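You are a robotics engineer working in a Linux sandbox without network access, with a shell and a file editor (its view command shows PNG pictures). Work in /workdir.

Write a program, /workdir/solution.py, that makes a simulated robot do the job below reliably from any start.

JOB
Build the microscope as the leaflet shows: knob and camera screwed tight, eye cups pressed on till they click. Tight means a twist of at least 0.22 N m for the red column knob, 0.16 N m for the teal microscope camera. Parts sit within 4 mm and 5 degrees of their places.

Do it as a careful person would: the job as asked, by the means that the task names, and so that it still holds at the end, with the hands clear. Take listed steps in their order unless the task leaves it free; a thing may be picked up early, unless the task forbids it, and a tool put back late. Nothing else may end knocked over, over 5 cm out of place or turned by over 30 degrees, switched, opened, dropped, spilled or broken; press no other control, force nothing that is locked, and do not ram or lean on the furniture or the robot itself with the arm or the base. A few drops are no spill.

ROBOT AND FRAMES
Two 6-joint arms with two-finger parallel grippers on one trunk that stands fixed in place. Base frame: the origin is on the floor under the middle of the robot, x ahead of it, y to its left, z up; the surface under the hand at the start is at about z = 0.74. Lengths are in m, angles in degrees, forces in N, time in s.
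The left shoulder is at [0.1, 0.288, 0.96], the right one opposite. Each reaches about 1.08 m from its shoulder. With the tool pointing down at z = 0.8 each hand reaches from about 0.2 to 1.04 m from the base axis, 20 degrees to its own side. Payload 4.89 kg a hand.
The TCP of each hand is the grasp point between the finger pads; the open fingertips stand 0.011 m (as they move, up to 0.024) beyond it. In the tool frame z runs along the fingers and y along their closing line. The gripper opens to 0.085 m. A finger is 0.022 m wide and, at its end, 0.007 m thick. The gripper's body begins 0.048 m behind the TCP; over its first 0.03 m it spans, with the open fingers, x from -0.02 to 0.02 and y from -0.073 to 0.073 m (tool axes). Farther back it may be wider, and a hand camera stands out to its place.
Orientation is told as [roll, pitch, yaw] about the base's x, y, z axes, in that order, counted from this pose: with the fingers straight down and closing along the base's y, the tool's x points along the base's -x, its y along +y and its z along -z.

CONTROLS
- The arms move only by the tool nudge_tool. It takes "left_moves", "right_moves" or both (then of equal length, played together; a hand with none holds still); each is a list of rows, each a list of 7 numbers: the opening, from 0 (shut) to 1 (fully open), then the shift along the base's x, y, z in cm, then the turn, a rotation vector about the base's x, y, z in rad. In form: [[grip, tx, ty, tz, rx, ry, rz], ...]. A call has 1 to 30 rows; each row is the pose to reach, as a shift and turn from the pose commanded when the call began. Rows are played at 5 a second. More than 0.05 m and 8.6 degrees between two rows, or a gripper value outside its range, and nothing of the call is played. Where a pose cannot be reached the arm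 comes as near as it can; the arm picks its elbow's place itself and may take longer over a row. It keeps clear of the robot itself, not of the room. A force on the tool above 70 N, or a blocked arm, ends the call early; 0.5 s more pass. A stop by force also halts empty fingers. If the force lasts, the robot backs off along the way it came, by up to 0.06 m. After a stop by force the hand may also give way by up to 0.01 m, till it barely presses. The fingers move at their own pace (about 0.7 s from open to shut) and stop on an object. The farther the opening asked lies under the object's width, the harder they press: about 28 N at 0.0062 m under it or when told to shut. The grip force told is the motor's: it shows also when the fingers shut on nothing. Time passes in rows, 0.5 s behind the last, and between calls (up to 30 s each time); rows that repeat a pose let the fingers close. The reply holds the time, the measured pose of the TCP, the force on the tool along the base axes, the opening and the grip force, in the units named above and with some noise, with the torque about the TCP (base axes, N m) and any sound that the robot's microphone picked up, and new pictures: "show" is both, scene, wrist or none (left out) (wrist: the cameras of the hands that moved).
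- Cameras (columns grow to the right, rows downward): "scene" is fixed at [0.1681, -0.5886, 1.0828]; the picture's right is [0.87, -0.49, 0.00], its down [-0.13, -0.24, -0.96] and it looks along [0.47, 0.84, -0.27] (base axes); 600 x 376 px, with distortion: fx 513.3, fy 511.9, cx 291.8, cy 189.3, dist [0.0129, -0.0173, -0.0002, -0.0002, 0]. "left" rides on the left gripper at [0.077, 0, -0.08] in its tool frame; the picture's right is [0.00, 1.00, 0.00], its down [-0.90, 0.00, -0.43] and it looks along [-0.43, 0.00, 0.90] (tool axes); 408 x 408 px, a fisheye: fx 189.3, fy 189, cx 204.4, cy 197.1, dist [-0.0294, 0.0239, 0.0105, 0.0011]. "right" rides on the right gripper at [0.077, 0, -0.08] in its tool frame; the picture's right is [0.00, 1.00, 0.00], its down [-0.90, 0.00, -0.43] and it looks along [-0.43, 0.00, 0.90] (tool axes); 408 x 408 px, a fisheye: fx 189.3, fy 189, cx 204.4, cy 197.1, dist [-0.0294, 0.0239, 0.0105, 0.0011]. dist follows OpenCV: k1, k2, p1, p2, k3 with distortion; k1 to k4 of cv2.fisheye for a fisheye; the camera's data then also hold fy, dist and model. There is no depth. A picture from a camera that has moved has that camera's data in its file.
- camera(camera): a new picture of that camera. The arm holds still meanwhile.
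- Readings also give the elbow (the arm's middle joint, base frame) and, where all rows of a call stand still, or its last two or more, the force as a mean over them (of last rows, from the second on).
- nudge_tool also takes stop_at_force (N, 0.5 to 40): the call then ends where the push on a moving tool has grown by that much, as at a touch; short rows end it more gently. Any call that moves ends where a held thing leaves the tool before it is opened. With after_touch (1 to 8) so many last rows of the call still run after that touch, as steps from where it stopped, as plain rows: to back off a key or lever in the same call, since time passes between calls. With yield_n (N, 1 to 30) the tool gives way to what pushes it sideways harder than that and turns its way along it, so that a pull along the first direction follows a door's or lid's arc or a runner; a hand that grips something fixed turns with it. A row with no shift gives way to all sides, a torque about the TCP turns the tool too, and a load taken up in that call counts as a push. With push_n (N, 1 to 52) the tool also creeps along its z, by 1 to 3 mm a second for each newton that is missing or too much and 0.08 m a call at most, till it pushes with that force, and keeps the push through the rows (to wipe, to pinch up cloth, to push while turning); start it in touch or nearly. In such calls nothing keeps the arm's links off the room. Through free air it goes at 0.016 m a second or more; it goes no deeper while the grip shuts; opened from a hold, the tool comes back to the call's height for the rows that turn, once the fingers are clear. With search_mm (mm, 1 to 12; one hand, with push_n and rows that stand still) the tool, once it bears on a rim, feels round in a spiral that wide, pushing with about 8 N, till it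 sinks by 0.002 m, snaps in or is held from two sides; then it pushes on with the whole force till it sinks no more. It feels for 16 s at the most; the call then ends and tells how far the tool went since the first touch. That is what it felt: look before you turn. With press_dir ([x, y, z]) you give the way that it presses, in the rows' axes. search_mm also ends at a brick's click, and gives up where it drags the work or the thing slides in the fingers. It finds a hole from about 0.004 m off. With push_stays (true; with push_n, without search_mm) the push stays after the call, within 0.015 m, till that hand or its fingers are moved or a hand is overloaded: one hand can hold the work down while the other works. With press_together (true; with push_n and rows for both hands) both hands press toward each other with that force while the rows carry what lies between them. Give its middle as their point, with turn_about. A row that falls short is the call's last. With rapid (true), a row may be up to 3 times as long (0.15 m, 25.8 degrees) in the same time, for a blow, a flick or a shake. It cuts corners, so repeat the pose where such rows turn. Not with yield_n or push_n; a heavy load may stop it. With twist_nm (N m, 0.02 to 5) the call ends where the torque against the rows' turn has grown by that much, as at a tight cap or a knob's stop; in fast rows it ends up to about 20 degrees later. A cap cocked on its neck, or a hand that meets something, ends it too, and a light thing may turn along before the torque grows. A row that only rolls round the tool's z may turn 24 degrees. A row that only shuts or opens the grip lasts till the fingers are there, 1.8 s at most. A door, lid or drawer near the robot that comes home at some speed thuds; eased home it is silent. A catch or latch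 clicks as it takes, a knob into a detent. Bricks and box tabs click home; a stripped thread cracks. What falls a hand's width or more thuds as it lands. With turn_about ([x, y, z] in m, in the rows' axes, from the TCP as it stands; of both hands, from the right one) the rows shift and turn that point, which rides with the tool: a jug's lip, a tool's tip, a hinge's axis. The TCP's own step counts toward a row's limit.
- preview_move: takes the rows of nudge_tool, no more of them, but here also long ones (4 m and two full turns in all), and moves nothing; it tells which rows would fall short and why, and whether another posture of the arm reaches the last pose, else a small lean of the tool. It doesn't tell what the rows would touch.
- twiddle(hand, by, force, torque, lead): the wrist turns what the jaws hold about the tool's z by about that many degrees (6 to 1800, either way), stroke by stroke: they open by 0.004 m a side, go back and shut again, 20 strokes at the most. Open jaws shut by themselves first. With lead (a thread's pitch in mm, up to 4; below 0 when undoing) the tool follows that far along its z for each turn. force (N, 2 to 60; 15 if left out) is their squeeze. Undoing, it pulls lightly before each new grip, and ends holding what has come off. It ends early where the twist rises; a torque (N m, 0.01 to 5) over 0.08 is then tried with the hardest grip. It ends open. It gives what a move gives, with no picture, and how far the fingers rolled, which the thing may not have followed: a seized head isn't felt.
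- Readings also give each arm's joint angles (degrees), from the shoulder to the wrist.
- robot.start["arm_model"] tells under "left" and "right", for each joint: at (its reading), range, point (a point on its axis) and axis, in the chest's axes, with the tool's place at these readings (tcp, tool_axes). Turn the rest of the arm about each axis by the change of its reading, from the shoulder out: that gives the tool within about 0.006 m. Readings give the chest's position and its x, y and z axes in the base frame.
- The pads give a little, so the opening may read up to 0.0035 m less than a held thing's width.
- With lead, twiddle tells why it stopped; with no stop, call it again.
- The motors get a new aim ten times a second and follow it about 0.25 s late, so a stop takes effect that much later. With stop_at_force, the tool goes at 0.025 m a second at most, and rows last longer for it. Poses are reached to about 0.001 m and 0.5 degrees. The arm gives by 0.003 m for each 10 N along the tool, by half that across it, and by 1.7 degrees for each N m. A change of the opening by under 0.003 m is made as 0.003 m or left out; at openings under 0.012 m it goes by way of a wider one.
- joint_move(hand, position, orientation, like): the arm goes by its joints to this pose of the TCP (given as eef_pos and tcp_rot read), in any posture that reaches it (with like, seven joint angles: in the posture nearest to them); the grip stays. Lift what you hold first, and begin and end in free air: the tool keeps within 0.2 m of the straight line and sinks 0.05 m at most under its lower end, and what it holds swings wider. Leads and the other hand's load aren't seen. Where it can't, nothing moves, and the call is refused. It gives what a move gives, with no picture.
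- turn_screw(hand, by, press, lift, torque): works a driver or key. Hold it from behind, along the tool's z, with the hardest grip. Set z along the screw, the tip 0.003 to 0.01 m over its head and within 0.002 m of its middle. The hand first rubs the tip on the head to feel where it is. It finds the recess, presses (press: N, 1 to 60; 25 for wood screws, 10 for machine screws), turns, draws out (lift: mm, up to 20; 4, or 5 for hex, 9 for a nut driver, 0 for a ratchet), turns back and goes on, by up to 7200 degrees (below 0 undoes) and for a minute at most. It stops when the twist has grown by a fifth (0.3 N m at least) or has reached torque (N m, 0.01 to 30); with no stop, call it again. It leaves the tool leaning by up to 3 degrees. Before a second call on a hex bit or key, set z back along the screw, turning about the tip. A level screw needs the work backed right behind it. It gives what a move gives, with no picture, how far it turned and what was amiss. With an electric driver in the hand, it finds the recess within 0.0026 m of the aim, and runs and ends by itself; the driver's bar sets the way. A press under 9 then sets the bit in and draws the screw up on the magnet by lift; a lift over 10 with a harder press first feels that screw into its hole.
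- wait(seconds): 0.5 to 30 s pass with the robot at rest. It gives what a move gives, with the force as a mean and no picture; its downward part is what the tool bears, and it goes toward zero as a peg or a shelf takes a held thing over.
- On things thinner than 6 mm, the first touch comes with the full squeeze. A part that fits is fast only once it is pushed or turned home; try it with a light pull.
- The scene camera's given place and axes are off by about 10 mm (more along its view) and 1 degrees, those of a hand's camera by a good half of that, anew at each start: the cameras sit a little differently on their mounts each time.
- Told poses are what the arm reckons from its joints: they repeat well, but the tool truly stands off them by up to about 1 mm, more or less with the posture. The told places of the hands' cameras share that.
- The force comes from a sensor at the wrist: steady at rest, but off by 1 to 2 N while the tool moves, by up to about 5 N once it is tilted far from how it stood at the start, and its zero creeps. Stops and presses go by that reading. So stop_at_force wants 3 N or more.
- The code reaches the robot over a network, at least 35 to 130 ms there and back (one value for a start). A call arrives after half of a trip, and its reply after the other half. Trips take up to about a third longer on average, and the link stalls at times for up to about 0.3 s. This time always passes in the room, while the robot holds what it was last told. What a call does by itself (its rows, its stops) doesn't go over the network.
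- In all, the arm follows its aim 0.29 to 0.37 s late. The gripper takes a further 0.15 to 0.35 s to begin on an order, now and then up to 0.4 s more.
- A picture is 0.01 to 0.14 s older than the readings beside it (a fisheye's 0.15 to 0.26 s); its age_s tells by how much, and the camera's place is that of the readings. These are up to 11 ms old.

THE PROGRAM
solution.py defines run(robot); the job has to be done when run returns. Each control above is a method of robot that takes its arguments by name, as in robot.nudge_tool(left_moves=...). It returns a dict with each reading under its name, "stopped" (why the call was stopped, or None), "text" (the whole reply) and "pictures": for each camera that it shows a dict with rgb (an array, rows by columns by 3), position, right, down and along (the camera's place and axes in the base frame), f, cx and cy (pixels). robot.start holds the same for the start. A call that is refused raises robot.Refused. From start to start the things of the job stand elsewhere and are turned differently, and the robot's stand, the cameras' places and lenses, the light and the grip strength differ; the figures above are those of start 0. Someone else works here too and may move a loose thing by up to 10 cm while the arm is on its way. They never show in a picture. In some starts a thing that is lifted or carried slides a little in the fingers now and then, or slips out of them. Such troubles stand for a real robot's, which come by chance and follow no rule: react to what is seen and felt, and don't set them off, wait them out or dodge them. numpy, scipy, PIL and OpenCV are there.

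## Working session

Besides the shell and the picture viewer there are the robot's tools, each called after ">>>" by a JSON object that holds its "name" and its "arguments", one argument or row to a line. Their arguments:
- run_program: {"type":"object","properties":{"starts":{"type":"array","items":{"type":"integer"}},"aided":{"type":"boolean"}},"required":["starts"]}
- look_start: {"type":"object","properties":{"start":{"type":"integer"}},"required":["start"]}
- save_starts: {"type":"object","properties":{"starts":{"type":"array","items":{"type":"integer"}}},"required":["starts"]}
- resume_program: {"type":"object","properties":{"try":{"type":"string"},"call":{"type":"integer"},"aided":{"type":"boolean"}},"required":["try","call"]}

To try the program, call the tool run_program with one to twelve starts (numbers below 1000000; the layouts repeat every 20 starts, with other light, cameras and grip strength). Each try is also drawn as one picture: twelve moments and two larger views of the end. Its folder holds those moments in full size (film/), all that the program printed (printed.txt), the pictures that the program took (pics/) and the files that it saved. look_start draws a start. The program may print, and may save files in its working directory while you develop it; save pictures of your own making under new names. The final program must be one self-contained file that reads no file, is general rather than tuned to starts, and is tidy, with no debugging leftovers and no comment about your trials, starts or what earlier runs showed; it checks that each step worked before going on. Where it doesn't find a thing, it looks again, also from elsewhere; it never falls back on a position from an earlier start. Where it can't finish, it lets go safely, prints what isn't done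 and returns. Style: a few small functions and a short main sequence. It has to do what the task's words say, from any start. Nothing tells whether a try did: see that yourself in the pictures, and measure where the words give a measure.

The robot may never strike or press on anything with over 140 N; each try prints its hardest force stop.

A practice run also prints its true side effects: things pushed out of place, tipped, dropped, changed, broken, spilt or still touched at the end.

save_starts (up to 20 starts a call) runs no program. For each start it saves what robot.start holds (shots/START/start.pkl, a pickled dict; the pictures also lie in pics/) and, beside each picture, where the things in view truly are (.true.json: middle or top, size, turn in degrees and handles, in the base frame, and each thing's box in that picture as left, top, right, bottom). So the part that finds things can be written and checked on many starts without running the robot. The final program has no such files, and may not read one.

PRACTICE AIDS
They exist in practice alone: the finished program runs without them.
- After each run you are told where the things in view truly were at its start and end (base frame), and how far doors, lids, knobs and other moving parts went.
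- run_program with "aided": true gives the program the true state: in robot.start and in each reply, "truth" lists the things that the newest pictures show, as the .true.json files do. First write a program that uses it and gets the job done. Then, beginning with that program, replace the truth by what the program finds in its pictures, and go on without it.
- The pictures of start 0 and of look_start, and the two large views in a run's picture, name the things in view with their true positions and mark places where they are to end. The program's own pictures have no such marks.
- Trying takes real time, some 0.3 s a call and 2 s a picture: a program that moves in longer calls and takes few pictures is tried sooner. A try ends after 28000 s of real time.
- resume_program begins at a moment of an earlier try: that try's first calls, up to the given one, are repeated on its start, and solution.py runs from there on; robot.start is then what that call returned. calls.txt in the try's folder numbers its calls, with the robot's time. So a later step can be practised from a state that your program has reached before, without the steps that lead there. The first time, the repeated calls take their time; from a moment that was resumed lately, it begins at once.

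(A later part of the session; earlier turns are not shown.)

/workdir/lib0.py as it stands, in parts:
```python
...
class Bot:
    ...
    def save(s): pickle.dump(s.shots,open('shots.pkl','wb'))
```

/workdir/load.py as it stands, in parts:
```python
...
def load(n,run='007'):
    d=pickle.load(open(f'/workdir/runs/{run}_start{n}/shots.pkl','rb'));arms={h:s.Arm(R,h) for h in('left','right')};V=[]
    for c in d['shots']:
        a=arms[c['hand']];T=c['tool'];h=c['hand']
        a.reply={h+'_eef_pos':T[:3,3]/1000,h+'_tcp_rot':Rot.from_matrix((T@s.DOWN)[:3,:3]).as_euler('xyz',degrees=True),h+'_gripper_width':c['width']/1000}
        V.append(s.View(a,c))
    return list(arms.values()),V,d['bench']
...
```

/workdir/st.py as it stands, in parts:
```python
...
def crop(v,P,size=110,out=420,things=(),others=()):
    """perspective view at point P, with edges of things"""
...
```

```bash
cd /workdir && cat src/m6_task.py
```

```text
# ---------------------------------------------------------------- taking and carrying parts

def line(start, end, step):
    """Poses from one pose to another, no more than a step apart, with a rest at the end."""
    gap, origin = difference(start, end), start[:3, 3]
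    count = int(max(norm(gap[:3]) / step, norm(gap[3:]) / 5)) + 1
    return [shift(*origin) @ motion(gap * min(1, k / count)) @ shift(*-origin) @ start for k in range(1, count + 2)]


def slide(arm, goal, step=20, **options):
    return arm.play(line(arm.pose, goal, step), **options)


def grip(arm, opening):
    arm.opening = opening
    arm.play([arm.pose] * 2)


def see_part(world, view, part):
    """Fit a part on the bench to a close view; mark it as missing if it matches badly, or better somewhere near."""
    others = [other for other in world.things if other is not part]
    match = locate(part, [view], others)
    part.missing = match.share < 0.68 * part.usual
    if slant(part.pose) < 1 and part.pose[2, 3] < TABLE + 1:
        chart = Chart([view], mat_of(world.bench), part.pose[:3, 3], 60)
        rival = Thing(part.name, next(chart.guesses(probes_of(part.name, SAME), others, period_of(part.name, SAME)))[1])
        count = locate(rival, [view], others).count
        part.missing |= count > (2 if part in world.confirmed else 1.3) * match.count
        log("rival", count, match.count, difference(part.pose, rival.pose))  #D
    return match


def approach(world, plan):
    """Check a part and its neighbours from close by; tell the tool's pose for the grasp."""
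    arm, grasp, part = plan.arm, plan.grasp, plan.part
    part.pose, arm.opening, arm.grasp = plan.source, grasp.ajar, grasp
    world.go(arm, part.pose @ grasp.tool @ shift(z=-BACK))
    view = arm.look()
    match = see_part(world, view, part)
    log("before grasp", match.share, difference(plan.source, part.pose)); snap(world, view, "pre")  #D
    if part in world.confirmed and match.share < 0.68 * part.usual:
        part.pose, part.missing = plan.source, match.share < 0.2
    world.inspect(view)
    if any(thing.missing for thing in world.things) or turn_by_hole(view, part):
        raise Trouble("something is not as it was")
    slide(arm, part.pose @ grasp.tool @ shift(z=20 - BACK))
    return part.pose @ grasp.tool


def draw_nearer(world, plan):
    """Hook a part by a hole and draw it along the bench."""
    arm, tool = plan.arm, approach(world, plan)
    slide(arm, shift(z=8) @ tool, stop_at_force=6)
    slide(arm, shift(z=-6) @ tool, 2, stop_at_force=4)
    log("touch", difference(tool, arm.pose), feel(arm))  #D
    pressed = shift(z=-2) @ arm.pose
    arm.play([pressed] * 3 + line(pressed, shift(*(plan.target - plan.source)[:3, 3]) @ pressed, 4))
    log("dragged", difference(tool, arm.pose), feel(arm), heard(arm))  #D
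    slide(arm, LIFT @ arm.pose)
    plan.part.pose, plan.part.missing = plan.target, True


def take(world, plan):
    arm, grasp, part, tool = plan.arm, plan.grasp, plan.part, approach(world, plan)
    blocked = slide(arm, tool, stop_at_force=6)
    if not blocked:
        grip(arm, SQUEEZE.get(part.name, 0))
    log("gripped", blocked, arm.width, arm.read("grip_force"), feel(arm), difference(arm.pose, tool))  #D
    if blocked or abs(arm.width - grasp.width) > 3.8:
        grip(arm, grasp.ajar)
        slide(arm, tool @ shift(z=-BACK))
        part.missing = True
        raise Trouble(f"the hand did not get hold of the {part.name}")
    arm.load, arm.hold, arm.source = part, inv(arm.pose) @ part.pose, part.pose


def see_hold(arm, view):
    """Find how the load sits in the hand: as gripped, unless it has clearly slid or sagged. Tell whether it is seen."""
    part, gripped = arm.load, arm.pose @ arm.hold
    slid = Thing(part.name, gripped)
    pads = arm.pose @ shift(z=tip_length(arm.width) - 6) @ DOWN @ turn("y", -arm.grasp.tilt)
    starts = [pads @ shift(z=-z) @ turn("y", sag) @ inv(pads) @ gripped for z, sag in ((0, 0), (5, 0), (0, 6), (0, -6))]
    loose = refit(slid, [view], [], starts, (0, 1, 5, 0, 6, 1), (5, 3, 2, 1.5), pads)
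    firm = refit(part, [view], [], [gripped], (2, 1, 0, 0, 0, 0), (3, 2, 1.5), arm.pose)
    log("hold", firm.share, firm.count, difference(SAME, inv(arm.pose) @ part.pose @ inv(arm.hold))[:2], "loose", loose.share, loose.count, difference(SAME, inv(arm.pose) @ slid.pose @ inv(arm.hold)), arm.width, "SLID" * bool(loose.count > 1.3 * firm.count))  #D
    if loose.count > 1.3 * firm.count:
        part.pose = slid.pose
    arm.hold = inv(arm.pose) @ part.pose
    return max(firm.share, loose.share) > 0.45 * part.usual


def height(arm, seat):
    return (inv(seat) @ arm.pose @ arm.hold)[2, 3]


def lower(arm, seat, z, step, force):
    """Move the load along its seat's axis to a height, or till it bears; tell the height that it got to."""
    slide(arm, shift(*(z - height(arm, seat)) * seat[:3, 2]) @ arm.pose, step, stop_at_force=force)
    log("lower", z, "at", difference(SAME, inv(seat) @ arm.pose @ arm.hold), feel(arm), heard(arm)[:30])  #D
    return height(arm, seat)


def release(arm, opening):
    part, arm.load = arm.load, None
    part.pose = arm.pose @ arm.hold
    grip(arm, opening)
    slide(arm, arm.pose @ shift(z=-BACK))


def set_down(world, arm, spot):
    """Put the load on the bench."""
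    part = arm.load
    world.go(arm, LIFT @ spot @ inv(arm.hold))
    view = arm.look()
    see_hold(arm, view)
    snap(world, view, "carry")  #D
    slide(arm, shift(z=18) @ spot @ inv(arm.hold))
    slide(arm, shift(z=-8) @ spot @ inv(arm.hold), 2, stop_at_force=4)
    log("lowered", difference(spot, arm.pose @ arm.hold), feel(arm))  #D
    release(arm, arm.grasp.ajar)
    part.pose, view = spot, arm.look()
    see_part(world, view, part)
    log("set down", part.missing, difference(spot, part.pose)); snap(world, view, "down")  #D


# ---------------------------------------------------------------- fitting parts

# A part, the part that takes it, its seat in that one's frame, and how deep it goes in.
Step = namedtuple("Step", "part host seat depth")
STEPS = [Step("heat pad", "base", shift(0, -35, 18), 17), Step("board holder", "base", shift(0, -35, 26), 9),
         *pair(lambda s: Step("jaw", "board holder", shift(28 * s), 12)),
         Step("long spacer", "base", shift(0, 75, 48), 140), Step("ring light", "base", shift(0, 12, 88), 100),
         Step("focus arm", "base", shift(0, 15, 116), 72), Step("short spacer", "base", shift(0, 75, 166), 22),
         Step("knob", "base", shift(0, 75, 188), 12), Step("zoom body", "focus arm", shift(0, -50, -15), 33),
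         Step("head", "zoom body", shift(0, -5.3, 74.3), 10),
         *pair(lambda s: Step("eyepiece", "head", tube_mouth(s) @ shift(z=-20), 20)),
         *[Step("eye cup", "eyepiece", shift(z=43), 6)] * 2,
         Step("adapter", "head", shift(0, 23.3, 31.5), 20), Step("camera", "adapter", shift(z=37.3), 6)]
HOVER = 16

# The parts whose weight makes them droop and catch on the column when they are let go too early.
COLUMN_RIDERS = ("ring light", "focus arm")

# The opening to hold a soft part with, so that it stays round.
SQUEEZE = {"eye cup": 31.5}

# How far a part may slide in the hand and still be guided by it; the ring light's stem is thin and levers out.
SLACK = {"ring light": 2.5}

# The twist that counts as tight, the twist to stop at, the push to turn with, and how much deeper to grip for that.
# The adapter is loose in its tube: only a firm push, with the camera deep in the hand, keeps it from turning along.
Thread = namedtuple("Thread", "tight limit push sink")
THREADS = {"knob": Thread(0.27, 0.33, 3, 0), "camera": Thread(0.19, 0.21, 38, 30)}


def aim(world, arm, host, seat, depth):
    """Bring the load over its seat, by what the camera shows of both; tell the seat's pose."""
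    world.go(arm, host.pose @ seat @ shift(z=depth + HOVER) @ inv(arm.hold))
    view, base, part, gripped = arm.look(), world.built[0], arm.load, arm.hold
    before = host.pose  #D
    known = see_hold(arm, view) or part in world.confirmed
    if not known or norm((arm.hold - gripped)[:3, 3]) > SLACK.get(part.name, np.inf):
        world.confirmed.add(part)
        raise Trouble(f"the {part.name} has shifted in the hand")
    match = locate(base, [view], world.things, (2, 2, 0, 0, 0, 1), (3, 2, 1.5), riders=world.built)
    log("stack", match.share, difference(SAME, inv(before) @ host.pose)); snap(world, view, "hover")  #D
    if match.share < 0.2 and base not in world.confirmed:
        base.missing = True
        raise Trouble("the microscope is not where it was")
    if host is not base:
        locate(host, [view], world.things, (0.5, 0.5, 0, 0, 0, 0.5), (2, 1.5), host.pose)
        log("host", difference(SAME, inv(before) @ host.pose))  #D
    for z in depth + HOVER - 2, depth + 2:
        slide(arm, host.pose @ seat @ shift(z=z) @ inv(arm.hold), 6)
    return host.pose @ seat


def insert(arm, seat, depth):
    """Slide the load home, feeling round wherever it catches."""
    level = depth
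    for _ in range(3):
        if level > 24:
            lower(arm, seat, level - 4, 1, 8)
        if lower(arm, seat, -3, 1 if level < 24 else 3, 8) < 2.4:
            return True
        arm.play([arm.pose] * 3, push_n=8, search_mm=3, press_dir=(-seat[:3, 2]).tolist())
        level = height(arm, seat)
        log("search", difference(SAME, inv(seat) @ arm.pose @ arm.hold), feel(arm), heard(arm))  #D
    return level < np.clip(depth / 3, 4, 10)


def roll(arm, degrees, step, **options):
    """Turn the hand about its own axis, clockwise as seen from behind it."""
    angles = np.linspace(0, degrees, int(abs(degrees) / step) + 2)[1:]
    return arm.send([np.r_[0, 0, 0, arm.pose[:3, 2] * angle] for angle in angles], **options)


def regrip(arm, seat, sink):
    """Open the hand, turn it back by whole quarter turns and grip again, that much deeper than at first."""
    level, above = max(0.5, height(arm, seat)), (seat @ arm.grasp.tool)[:3, 3]
    grip(arm, 62)
    slide(arm, shift(*above + [0, 0, level] - arm.pose[:3, 3]) @ arm.pose)
    roll(arm, -90 * ((165 - arm.posture(arm.pose)[5]) // 90), 22)
    slide(arm, shift(*above + [0, 0, level - sink] - arm.pose[:3, 3]) @ arm.pose)
    grip(arm, 0)
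    arm.hold = shift(z=-sink) @ inv(arm.grasp.tool)


def screw(arm, seat, depth, thread):
    """Run the load down its thread stroke by stroke, and tighten it."""
    lower(arm, seat, -1, 1, 4)
    push, stopped = 3, None
    for stroke in range(24):
        zero, room = arm.read("torque")[2], min(arm.posture(arm.pose)[5] + 160, 330)
        if stopped:
            stopped = roll(arm, 32, 2.5, push_n=push, twist_nm=thread.limit)
            twist = abs(arm.read("torque")[2] - zero)
            log("tighten", twist, height(arm, seat), arm.posture(arm.pose)[5], feel(arm), arm.width, heard(arm)[:60])  #D
            if (stopped or twist > thread.tight) and height(arm, seat) < depth / 2:
                return True
            stopped = twist > 0.12
        else:
            stopped = roll(arm, room, 12, push_n=push, twist_nm=0.15)
            log("stroke", difference(SAME, inv(seat) @ arm.pose @ arm.hold)[:3], arm.posture(arm.pose)[5], feel(arm), arm.width, heard(arm)[:60])  #D
        push = thread.push if stroke else 3
        regrip(arm, seat, thread.sink if stroke else 0)
    return False


def square_up(world, arm, seat):
    """Turn the camera, with the adapter under it, till its socket lies as in the leaflet."""
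    regrip(arm, seat, 0)
    view, socket = arm.look(), Thing("socket", arm.pose @ arm.hold)
    snap(world, view, "socket")  #D
    refit(socket, [view], [], [socket.pose, socket.pose @ turn("z", 90)], (2, 2, 0, 0, 0, 0), (3, 2))
    log("socket", 0, difference(world.built[0].pose, socket.pose))  #D
    roll(arm, difference(world.built[0].pose, socket.pose)[5] % 180, 8)


def clicked(world):
    """Whether one more eye cup has been heard to snap on than are fitted."""
    return sum(arm.snaps for arm in world.arms) > sum(thing.name == "eye cup" for thing in world.built)


def take_off(world, arm, cup, seat):
    """Take an eye cup off again. Its ends look alike but only one snaps on, so a doubtful one gets turned over."""
    grip(arm, arm.grasp.ajar)
    slide(arm, seat @ arm.grasp.tool, stop_at_force=6)
    grip(arm, SQUEEZE[cup.name])
    over = turnover(cup.name) if cup in world.confirmed else SAME
    world.confirmed.add(cup)
    arm.load, arm.hold, arm.source = cup, inv(arm.pose) @ seat @ over, arm.source @ over
    slide(arm, shift(*2 * HOVER * seat[:3, 2]) @ arm.pose, 4)


def press(world, arm, cup, seat):
    """Press an eye cup on with a fingertip on either side of its rim, till it snaps."""
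    start, axis, lean = arm.pose, seat[:3, 2], arm.pose[:3, 0] @ seat[:3, 2]
    centred = shift(*seat[:3, 3] + 15.8 * axis - start[:3, 3]) @ start
    touch = centred @ shift(11 * np.sign(lean.round(1)), 0, -tip_length(26))
    arm.opening = 26
    slide(arm, touch @ shift(z=-30))
    for force in 20, 25:
        slide(arm, shift(*6 * axis) @ touch)
        slide(arm, shift(*-14 * axis) @ touch, 1.5, stop_at_force=force)
        log("press", force, (inv(seat) @ arm.pose)[:3, 3] - (inv(seat) @ touch)[:3, 3], feel(arm))  #D
        cup.missing = (arm.pose - touch)[:3, 3] @ axis < -8
        if cup.missing or clicked(world):
            break
    slide(arm, start)
    if cup.missing:
        raise Trouble("the eye cup is not on its eyepiece")
    if not clicked(world):
        take_off(world, arm, cup, seat)
        raise Trouble("the eye cup did not click")


def look_at_seat(world, views, part, seat):
    """The pose of a part on its seat, if the pictures show it there, though perhaps only loosely."""
    start = seat @ turn("z", difference(SAME, inv(seat) @ part.pose)[5])
    trial, others = Thing(part.name, start), set(world.things) - {part}
    match = refit(trial, views, others, [start, start @ shift(z=6)], (1, 1, 3, 2, 2, 2), (4, 3, 2, 1.5), start)
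    log("on seat", len(views), match.share, difference(SAME, inv(start) @ trial.pose))  #D
    return trial.pose if match.share > (0.36 if len(views) == 1 else 0.28) else None


def look_on_column(world, views, part, step):
    """The pose of a part that is caught on the column, drooping or not, if the pictures show it there."""
    trial, column = Thing(part.name, SAME), world.built[0].pose @ shift(y=75)
    starts = [column @ shift(z=z) @ turn("x", droop) @ shift(y=step.seat[1, 3] - 75)
              for z in range(90, 190, 6) for droop in (0, 10, 20, 30)]
    match = refit(trial, views, set(world.things) - {part}, starts, ANYHOW, (6, 4, 2.5, 1.5))
    log("on column", match.share, difference(SAME, inv(column) @ trial.pose))  #D
    return trial.pose if match.share > 0.5 else None


def sits_right(world, views, part, seat):
    pose = look_at_seat(world, views, part, seat)
    return pose is not None and (inv(seat) @ pose)[2, 3] < 5 and slant(inv(seat) @ pose) < 4.5


def seat_views(world, step, seat):
    return circle(world, seat[:3, 3] + [0, 0, step.depth + 110], 0)


def fit_load(world, arm, step, seat):
    """Put the load that hovers over its seat home, let go of it and look whether it stays."""
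    part = arm.load
    if part.name in THREADS:
        if not screw(arm, seat, step.depth, THREADS[part.name]):
            release(arm, arm.grasp.ajar)
            raise Defeat(f"the {part.name} did not get tight")
        if part.name == "camera":
            square_up(world, arm, seat)
    elif not (lower(arm, seat, -5, 1, 6) < 3.5 if part.name == "eye cup" else insert(arm, seat, step.depth)):
        lower(arm, seat, step.depth + HOVER, 4, 15)
        raise Trouble(f"the {part.name} did not go in")
    release(arm, arm.grasp.ajar)
    if part.name == "eye cup":
        press(world, arm, part, seat)
    part.pose, views = shift(*seat[:3, 3] - part.pose[:3, 3]) @ part.pose, [arm.look()]
    snap(world, views[0], "post")  #D
    if not (sits_right(world, views, part, seat)
            or sits_right(world, views + seat_views(world, step, seat), part, seat)):
        part.missing = True
        raise Trouble(f"the {part.name} does not sit right")
    before = part.pose  #D
    locate(part, views, world.things, (1, 1, 0.3, 0.5, 0.5, 1), (3, 2, 1.5), part.pose)
    log("released", difference(SAME, inv(before) @ part.pose))  #D
    world.built.append(part)
    world.inspect(views[0])


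def host_of(world, step):
    hosts = [thing for thing in world.built if thing.name == step.host]
    host = hosts[sum(thing.name == step.part for thing in world.built) % len(hosts)]
    if FOLDS.get(host.name) == 2 and abs(difference(host.pose, world.built[0].pose)[5]) > 90:
        host.pose = host.pose @ turn("z", 180)
    return host


def is_at(part, seat, depth):
    x, y, z = (inv(seat) @ part.pose)[:3, 3]
    return np.hypot(x, y) < 5 and -5 < z < depth + 4 and slant(inv(seat) @ part.pose) < 6


def is_propped(world, part):
    """Whether a part touches another loose one."""
    return world.gap(at_height(apply(part.pose, part.points), 0), [part, *world.room, *world.built]) < 2


def choose(world, step, seat, stuck):
    """The plan for a step. A part that is on its seat already comes first; one that is stuck gets room first."""
    parts = [part for part in world.named(step.part) if part not in world.built]
    parts = [part for part in parts if is_at(part, seat, step.depth)] or parts
    stuck = stuck and any(is_propped(world, part) for part in parts)
    for planner in [plan_clearing] * stuck + [make_plan, plan_clearing, plan_hooking]:
        plan = cheapest(*(planner(world, part, seat, step.depth + HOVER, part.name in THREADS) for part in parts))
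        if plan.arm:
            log("plan", plan.cost, plan.arm.name, plan.part.name, difference(DOWN, plan.grasp.tool), plan.grasp.width, "FERRY" * plan.ferry, slant(plan.source), slant(plan.target))  #D
            return plan
    raise Defeat(f"the {step.part} is out of reach")


def carry_out(world, step, plan, host):
    """Fit a step's part, or bring a part to a better spot."""
    arm, target = plan.arm, plan.target
    if not plan.grasp.width:
        return draw_nearer(world, plan)
    take(world, plan)
    if is_at(plan.part, target, step.depth) and not plan.ferry:
        if step.part in COLUMN_RIDERS:
            slide(arm, target @ shift(z=height(arm, target)) @ inv(arm.hold), stop_at_force=10)
        return fit_load(world, arm, step, target)
    slide(arm, LIFT @ arm.pose)
    if plan.ferry:
        return set_down(world, arm, target)
    return fit_load(world, arm, step, aim(world, arm, host, inv(host.pose) @ target, step.depth))


def find_at_seat(world, part, step, seat):
    """Look for a part on its seat, and on the way there."""
    views = seat_views(world, step, seat)
    pose = look_on_column(world, views, part, step) if step.part in COLUMN_RIDERS else None
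    pose = look_at_seat(world, views, part, seat) if pose is None else pose
    if pose is not None:
        part.pose = pose
    return pose is not None


def tidy(world, step, seat):
    """Put back what a hand still holds, free the hands and find what is missing."""
    for arm in world.arms:
        if arm.load:
            set_down(world, arm, arm.source)
        elif arm.grasp and world.clearance(arm, [arm.pose])[1] < 2:
            grip(arm, arm.grasp.ajar)
            slide(arm, arm.pose @ shift(z=-BACK))
    while thing := next((thing for thing in world.things if thing.missing), None):
        thing.missing, wanted = False, thing.name == step.part
        world.confirmed.add(thing)
        if wanted and norm((thing.pose - seat)[:2, 3]) < 60 and find_at_seat(world, thing, step, seat):
            continue
        if not find_again(world, thing) and wanted:
            raise Defeat(f"the {thing.name} is not to be found")


def build(world, step):
    """Do one step of the leaflet, in several attempts if need be."""
    count, world.confirmed, world.tried = len(world.built), set(), []
    for attempt in range(16):
        checkpoint(world, "==== " + step.part)  #D
        try:
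            tidy(world, step, host_of(world, step).pose @ step.seat)
            host = host_of(world, step)
            plan = choose(world, step, host.pose @ step.seat, attempt % 6 > 2)
            world.tried += [(plan.arm, pose @ plan.grasp.tool @ turn("z", angle))
                            for pose in (plan.source, plan.target) for angle in (0, 180)]
            carry_out(world, step, plan, host)
        except Trouble as trouble:
            log("TROUBLE", trouble)  #D
            print(f"{step.part}: {trouble}")
        if len(world.built) > count:
            return
    raise Defeat(f"the {step.part} could not be fitted")
```

```bash
cd /workdir && python - <<'E'
from PIL import Image
import json
n=['111','114','121','130','132','139','155','158','160']
ims=[Image.open(f'runs/039_start617/pics/{k}_left.png').convert('RGB') for k in n]
W=Image.new('RGB',(408*3,408*3))
for i,m in enumerate(ims):W.paste(m.point(lambda v:int(255*(v/255)**.7)),(408*(i%3),408*(i//3)))
W.save('v/a.png')
for k in n:
    j=json.load(open(f'runs/039_start617/pics/{k}_left.json'));print(k,j)
E
cat src/m7_main.py; cat runs/039_start617/printed.txt | head -20
```

```text
111 {'position': [0.6852, 0.1448, 0.9335], 'right': [-0.9982, 0.0598, -0.0052], 'down': [0.0382, 0.6993, 0.7139], 'along': [0.0463, 0.7124, -0.7003], 'f': 189.3, 'cx': 204.4, 'cy': 197.1, 'fy': 189.0, 'dist': [-0.0294, 0.0239, 0.0105, 0.0011], 'model': 'fisheye', 'age_s': 0.173}
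114 {'position': [0.3814, 0.2438, 0.8603], 'right': [0.3522, 0.9359, -0.0012], 'down': [0.3866, -0.1444, 0.9108], 'along': [0.8523, -0.3212, -0.4127], 'f': 189.3, 'cx': 204.4, 'cy': 197.1, 'fy': 189.0, 'dist': [-0.0294, 0.0239, 0.0105, 0.0011], 'model': 'fisheye', 'age_s': 0.196}
121 {'position': [0.6817, 0.2539, 0.9992], 'right': [0.0583, 0.9983, 0.0007], 'down': [0.4132, -0.0248, 0.9103], 'along': [0.9088, -0.0528, -0.4139], 'f': 189.3, 'cx': 204.4, 'cy': 197.1, 'fy': 189.0, 'dist': [-0.0294, 0.0239, 0.0105, 0.0011], 'model': 'fisheye', 'age_s': 0.183}
130 {'position': [0.6272, 0.2569, 0.9035], 'right': [0.0585, 0.9983, -0.0011], 'down': [0.4061, -0.0229, 0.9135], 'along': [0.9119, -0.0539, -0.4068], 'f': 189.3, 'cx': 204.4, 'cy': 197.1, 'fy': 189.0, 'dist': [-0.0294, 0.0239, 0.0105, 0.0011], 'model': 'fisheye', 'age_s': 0.184}
132 {'position': [0.6768, 0.5218, 0.9159], 'right': [-0.0165, 0.9999, 0.0016], 'down': [0.8168, 0.0126, 0.5768], 'along': [0.5767, 0.0109, -0.8169], 'f': 189.3, 'cx': 204.4, 'cy': 197.1, 'fy': 189.0, 'dist': [-0.0294, 0.0239, 0.0105, 0.0011], 'model': 'fisheye', 'age_s': 0.172}
139 {'position': [0.6668, 0.2551, 1.0363], 'right': [0.0304, 0.9994, 0.0153], 'down': [0.8124, -0.0336, 0.5822], 'along': [0.5823, -0.0054, -0.813], 'f': 189.3, 'cx': 204.4, 'cy': 197.1, 'fy': 189.0, 'dist': [-0.0294, 0.0239, 0.0105, 0.0011], 'model': 'fisheye', 'age_s': 0.196}
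155 {'position': [0.6362, 0.2566, 1.002], 'right': [-0.0128, 0.9988, -0.0475], 'down': [0.8673, 0.0347, 0.4965], 'along': [0.4976, -0.0349, -0.8667], 'f': 189.3, 'cx': 204.4, 'cy': 197.1, 'fy': 189.0, 'dist': [-0.0294, 0.0239, 0.0105, 0.0011], 'model': 'fisheye', 'age_s': 0.172}
158 {'position': [0.6516, 0.2535, 1.1026], 'right': [0.0508, 0.9987, -0.0039], 'down': [0.8134, -0.0391, 0.5804], 'along': [0.5796, -0.0326, -0.8143], 'f': 189.3, 'cx': 204.4, 'cy': 197.1, 'fy': 189.0, 'dist': [-0.0294, 0.0239, 0.0105, 0.0011], 'model': 'fisheye', 'age_s': 0.179}
160 {'position': [0.7373, 0.159, 1.1028], 'right': [-0.9983, 0.0595, 0.0023], 'down': [0.0498, 0.8137, 0.579], 'along': [0.0326, 0.5782, -0.8153], 'f': 189.3, 'cx': 204.4, 'cy': 197.1, 'fy': 189.0, 'dist': [-0.0294, 0.0239, 0.0105, 0.0011], 'model': 'fisheye', 'age_s': 0.202}


# ---------------------------------------------------------------- the job

def clear_off(world):
    """Put down what the hands hold, and draw them away."""
    for arm in world.arms:
        with contextlib.suppress(Trouble, world.robot.Refused):
            if arm.load:
                set_down(world, arm, arm.source)
        with contextlib.suppress(Trouble, world.robot.Refused):
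            world.park(arm)


def run(robot):
    world = World(robot)
    try:
        survey(world)
        for step in STEPS:
            build(world, step)
        print("The microscope is built.")
    except (Defeat, Trouble, robot.Refused) as reason:
        undone = STEPS[max(0, len(world.built) - 1):]
        print(f"Stopped, as {reason}. Not fitted:", ", ".join(step.part for step in undone))
    clear_off(world)
ring light: the ring light does not sit right
Stopped, as the ring light is not to be found. Not fitted: ring light, focus arm, short spacer, knob, zoom body, head, eyepiece, eyepiece, eye cup, eye cup, adapter, camera
```

View /workdir/v/a.png

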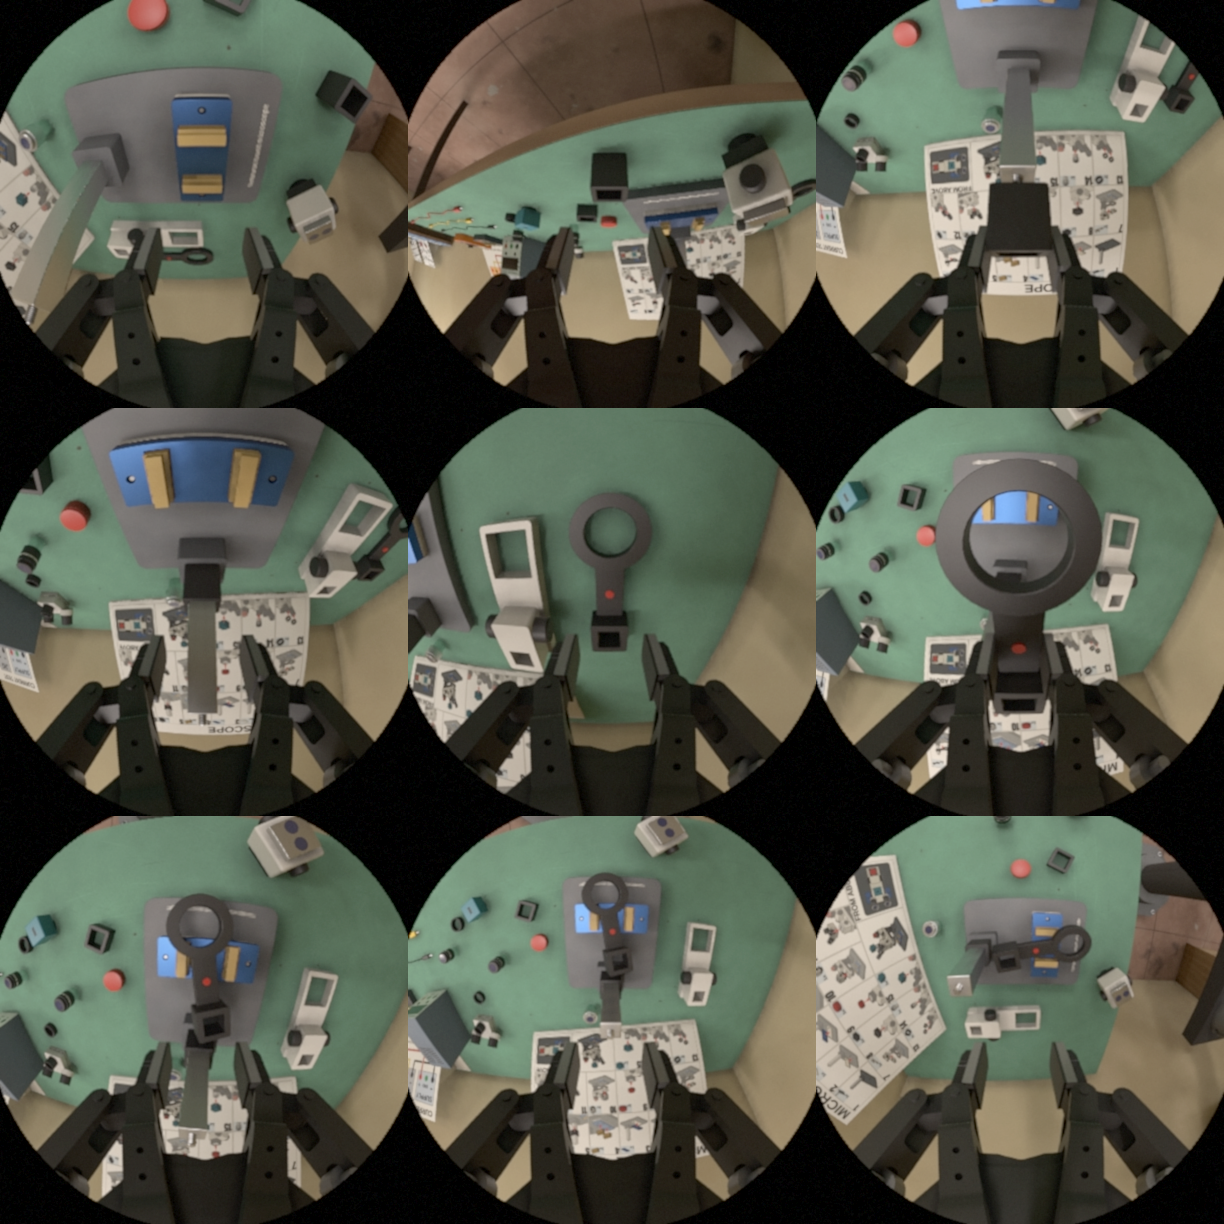

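```bash
cd /workdir && python - <<'E'
from PIL import Image,ImageDraw
import glob,os
ids=[601,603,604,605,606,608,610,614,615]
W=Image.new('RGB',(420*3,420*3))
for i,s in enumerate(ids):
    f=sorted(glob.glob(f'runs/039_start{s}/pics/*.png'))
    f=[x for x in f if 'scene' not in x]
    f.sort(key=lambda x:int(os.path.basename(x).split('_')[0]))
    m=Image.open(f[-1]).convert('RGB').point(lambda v:int(255*(v/255)**.7));ImageDraw.Draw(m).text((4,4),str(s),fill='yellow')
    W.paste(m,(420*(i%3),420*(i//3)))
W.save('v/a.png')
W=Image.new('RGB',(420*3,420*3))
for i,s in enumerate(ids):
    f=sorted(glob.glob(f'runs/039_start{s}/film/*.png'))[-1]
    m=Image.open(f).convert('RGB');w,h=m.size
    m=m.crop((int(w*.36),int(h*.25),int(w*.36)+int(h*.45),int(h*.7))).resize((420,420),Image.LANCZOS).point(lambda v:int(255*(v/255)**.7));ImageDraw.Draw(m).text((4,4),str(s),fill='yellow')
    W.paste(m,(420*(i%3),420*(i//3)))
W.save('v/b.png');print(w,h)
E
grep -n "^BACK\|^LIFT" src/*.py
```

```text
640 400
src/m5_plan.py:6:BACK, ROUGH, LIFT = 85, 10, shift(z=40)
```

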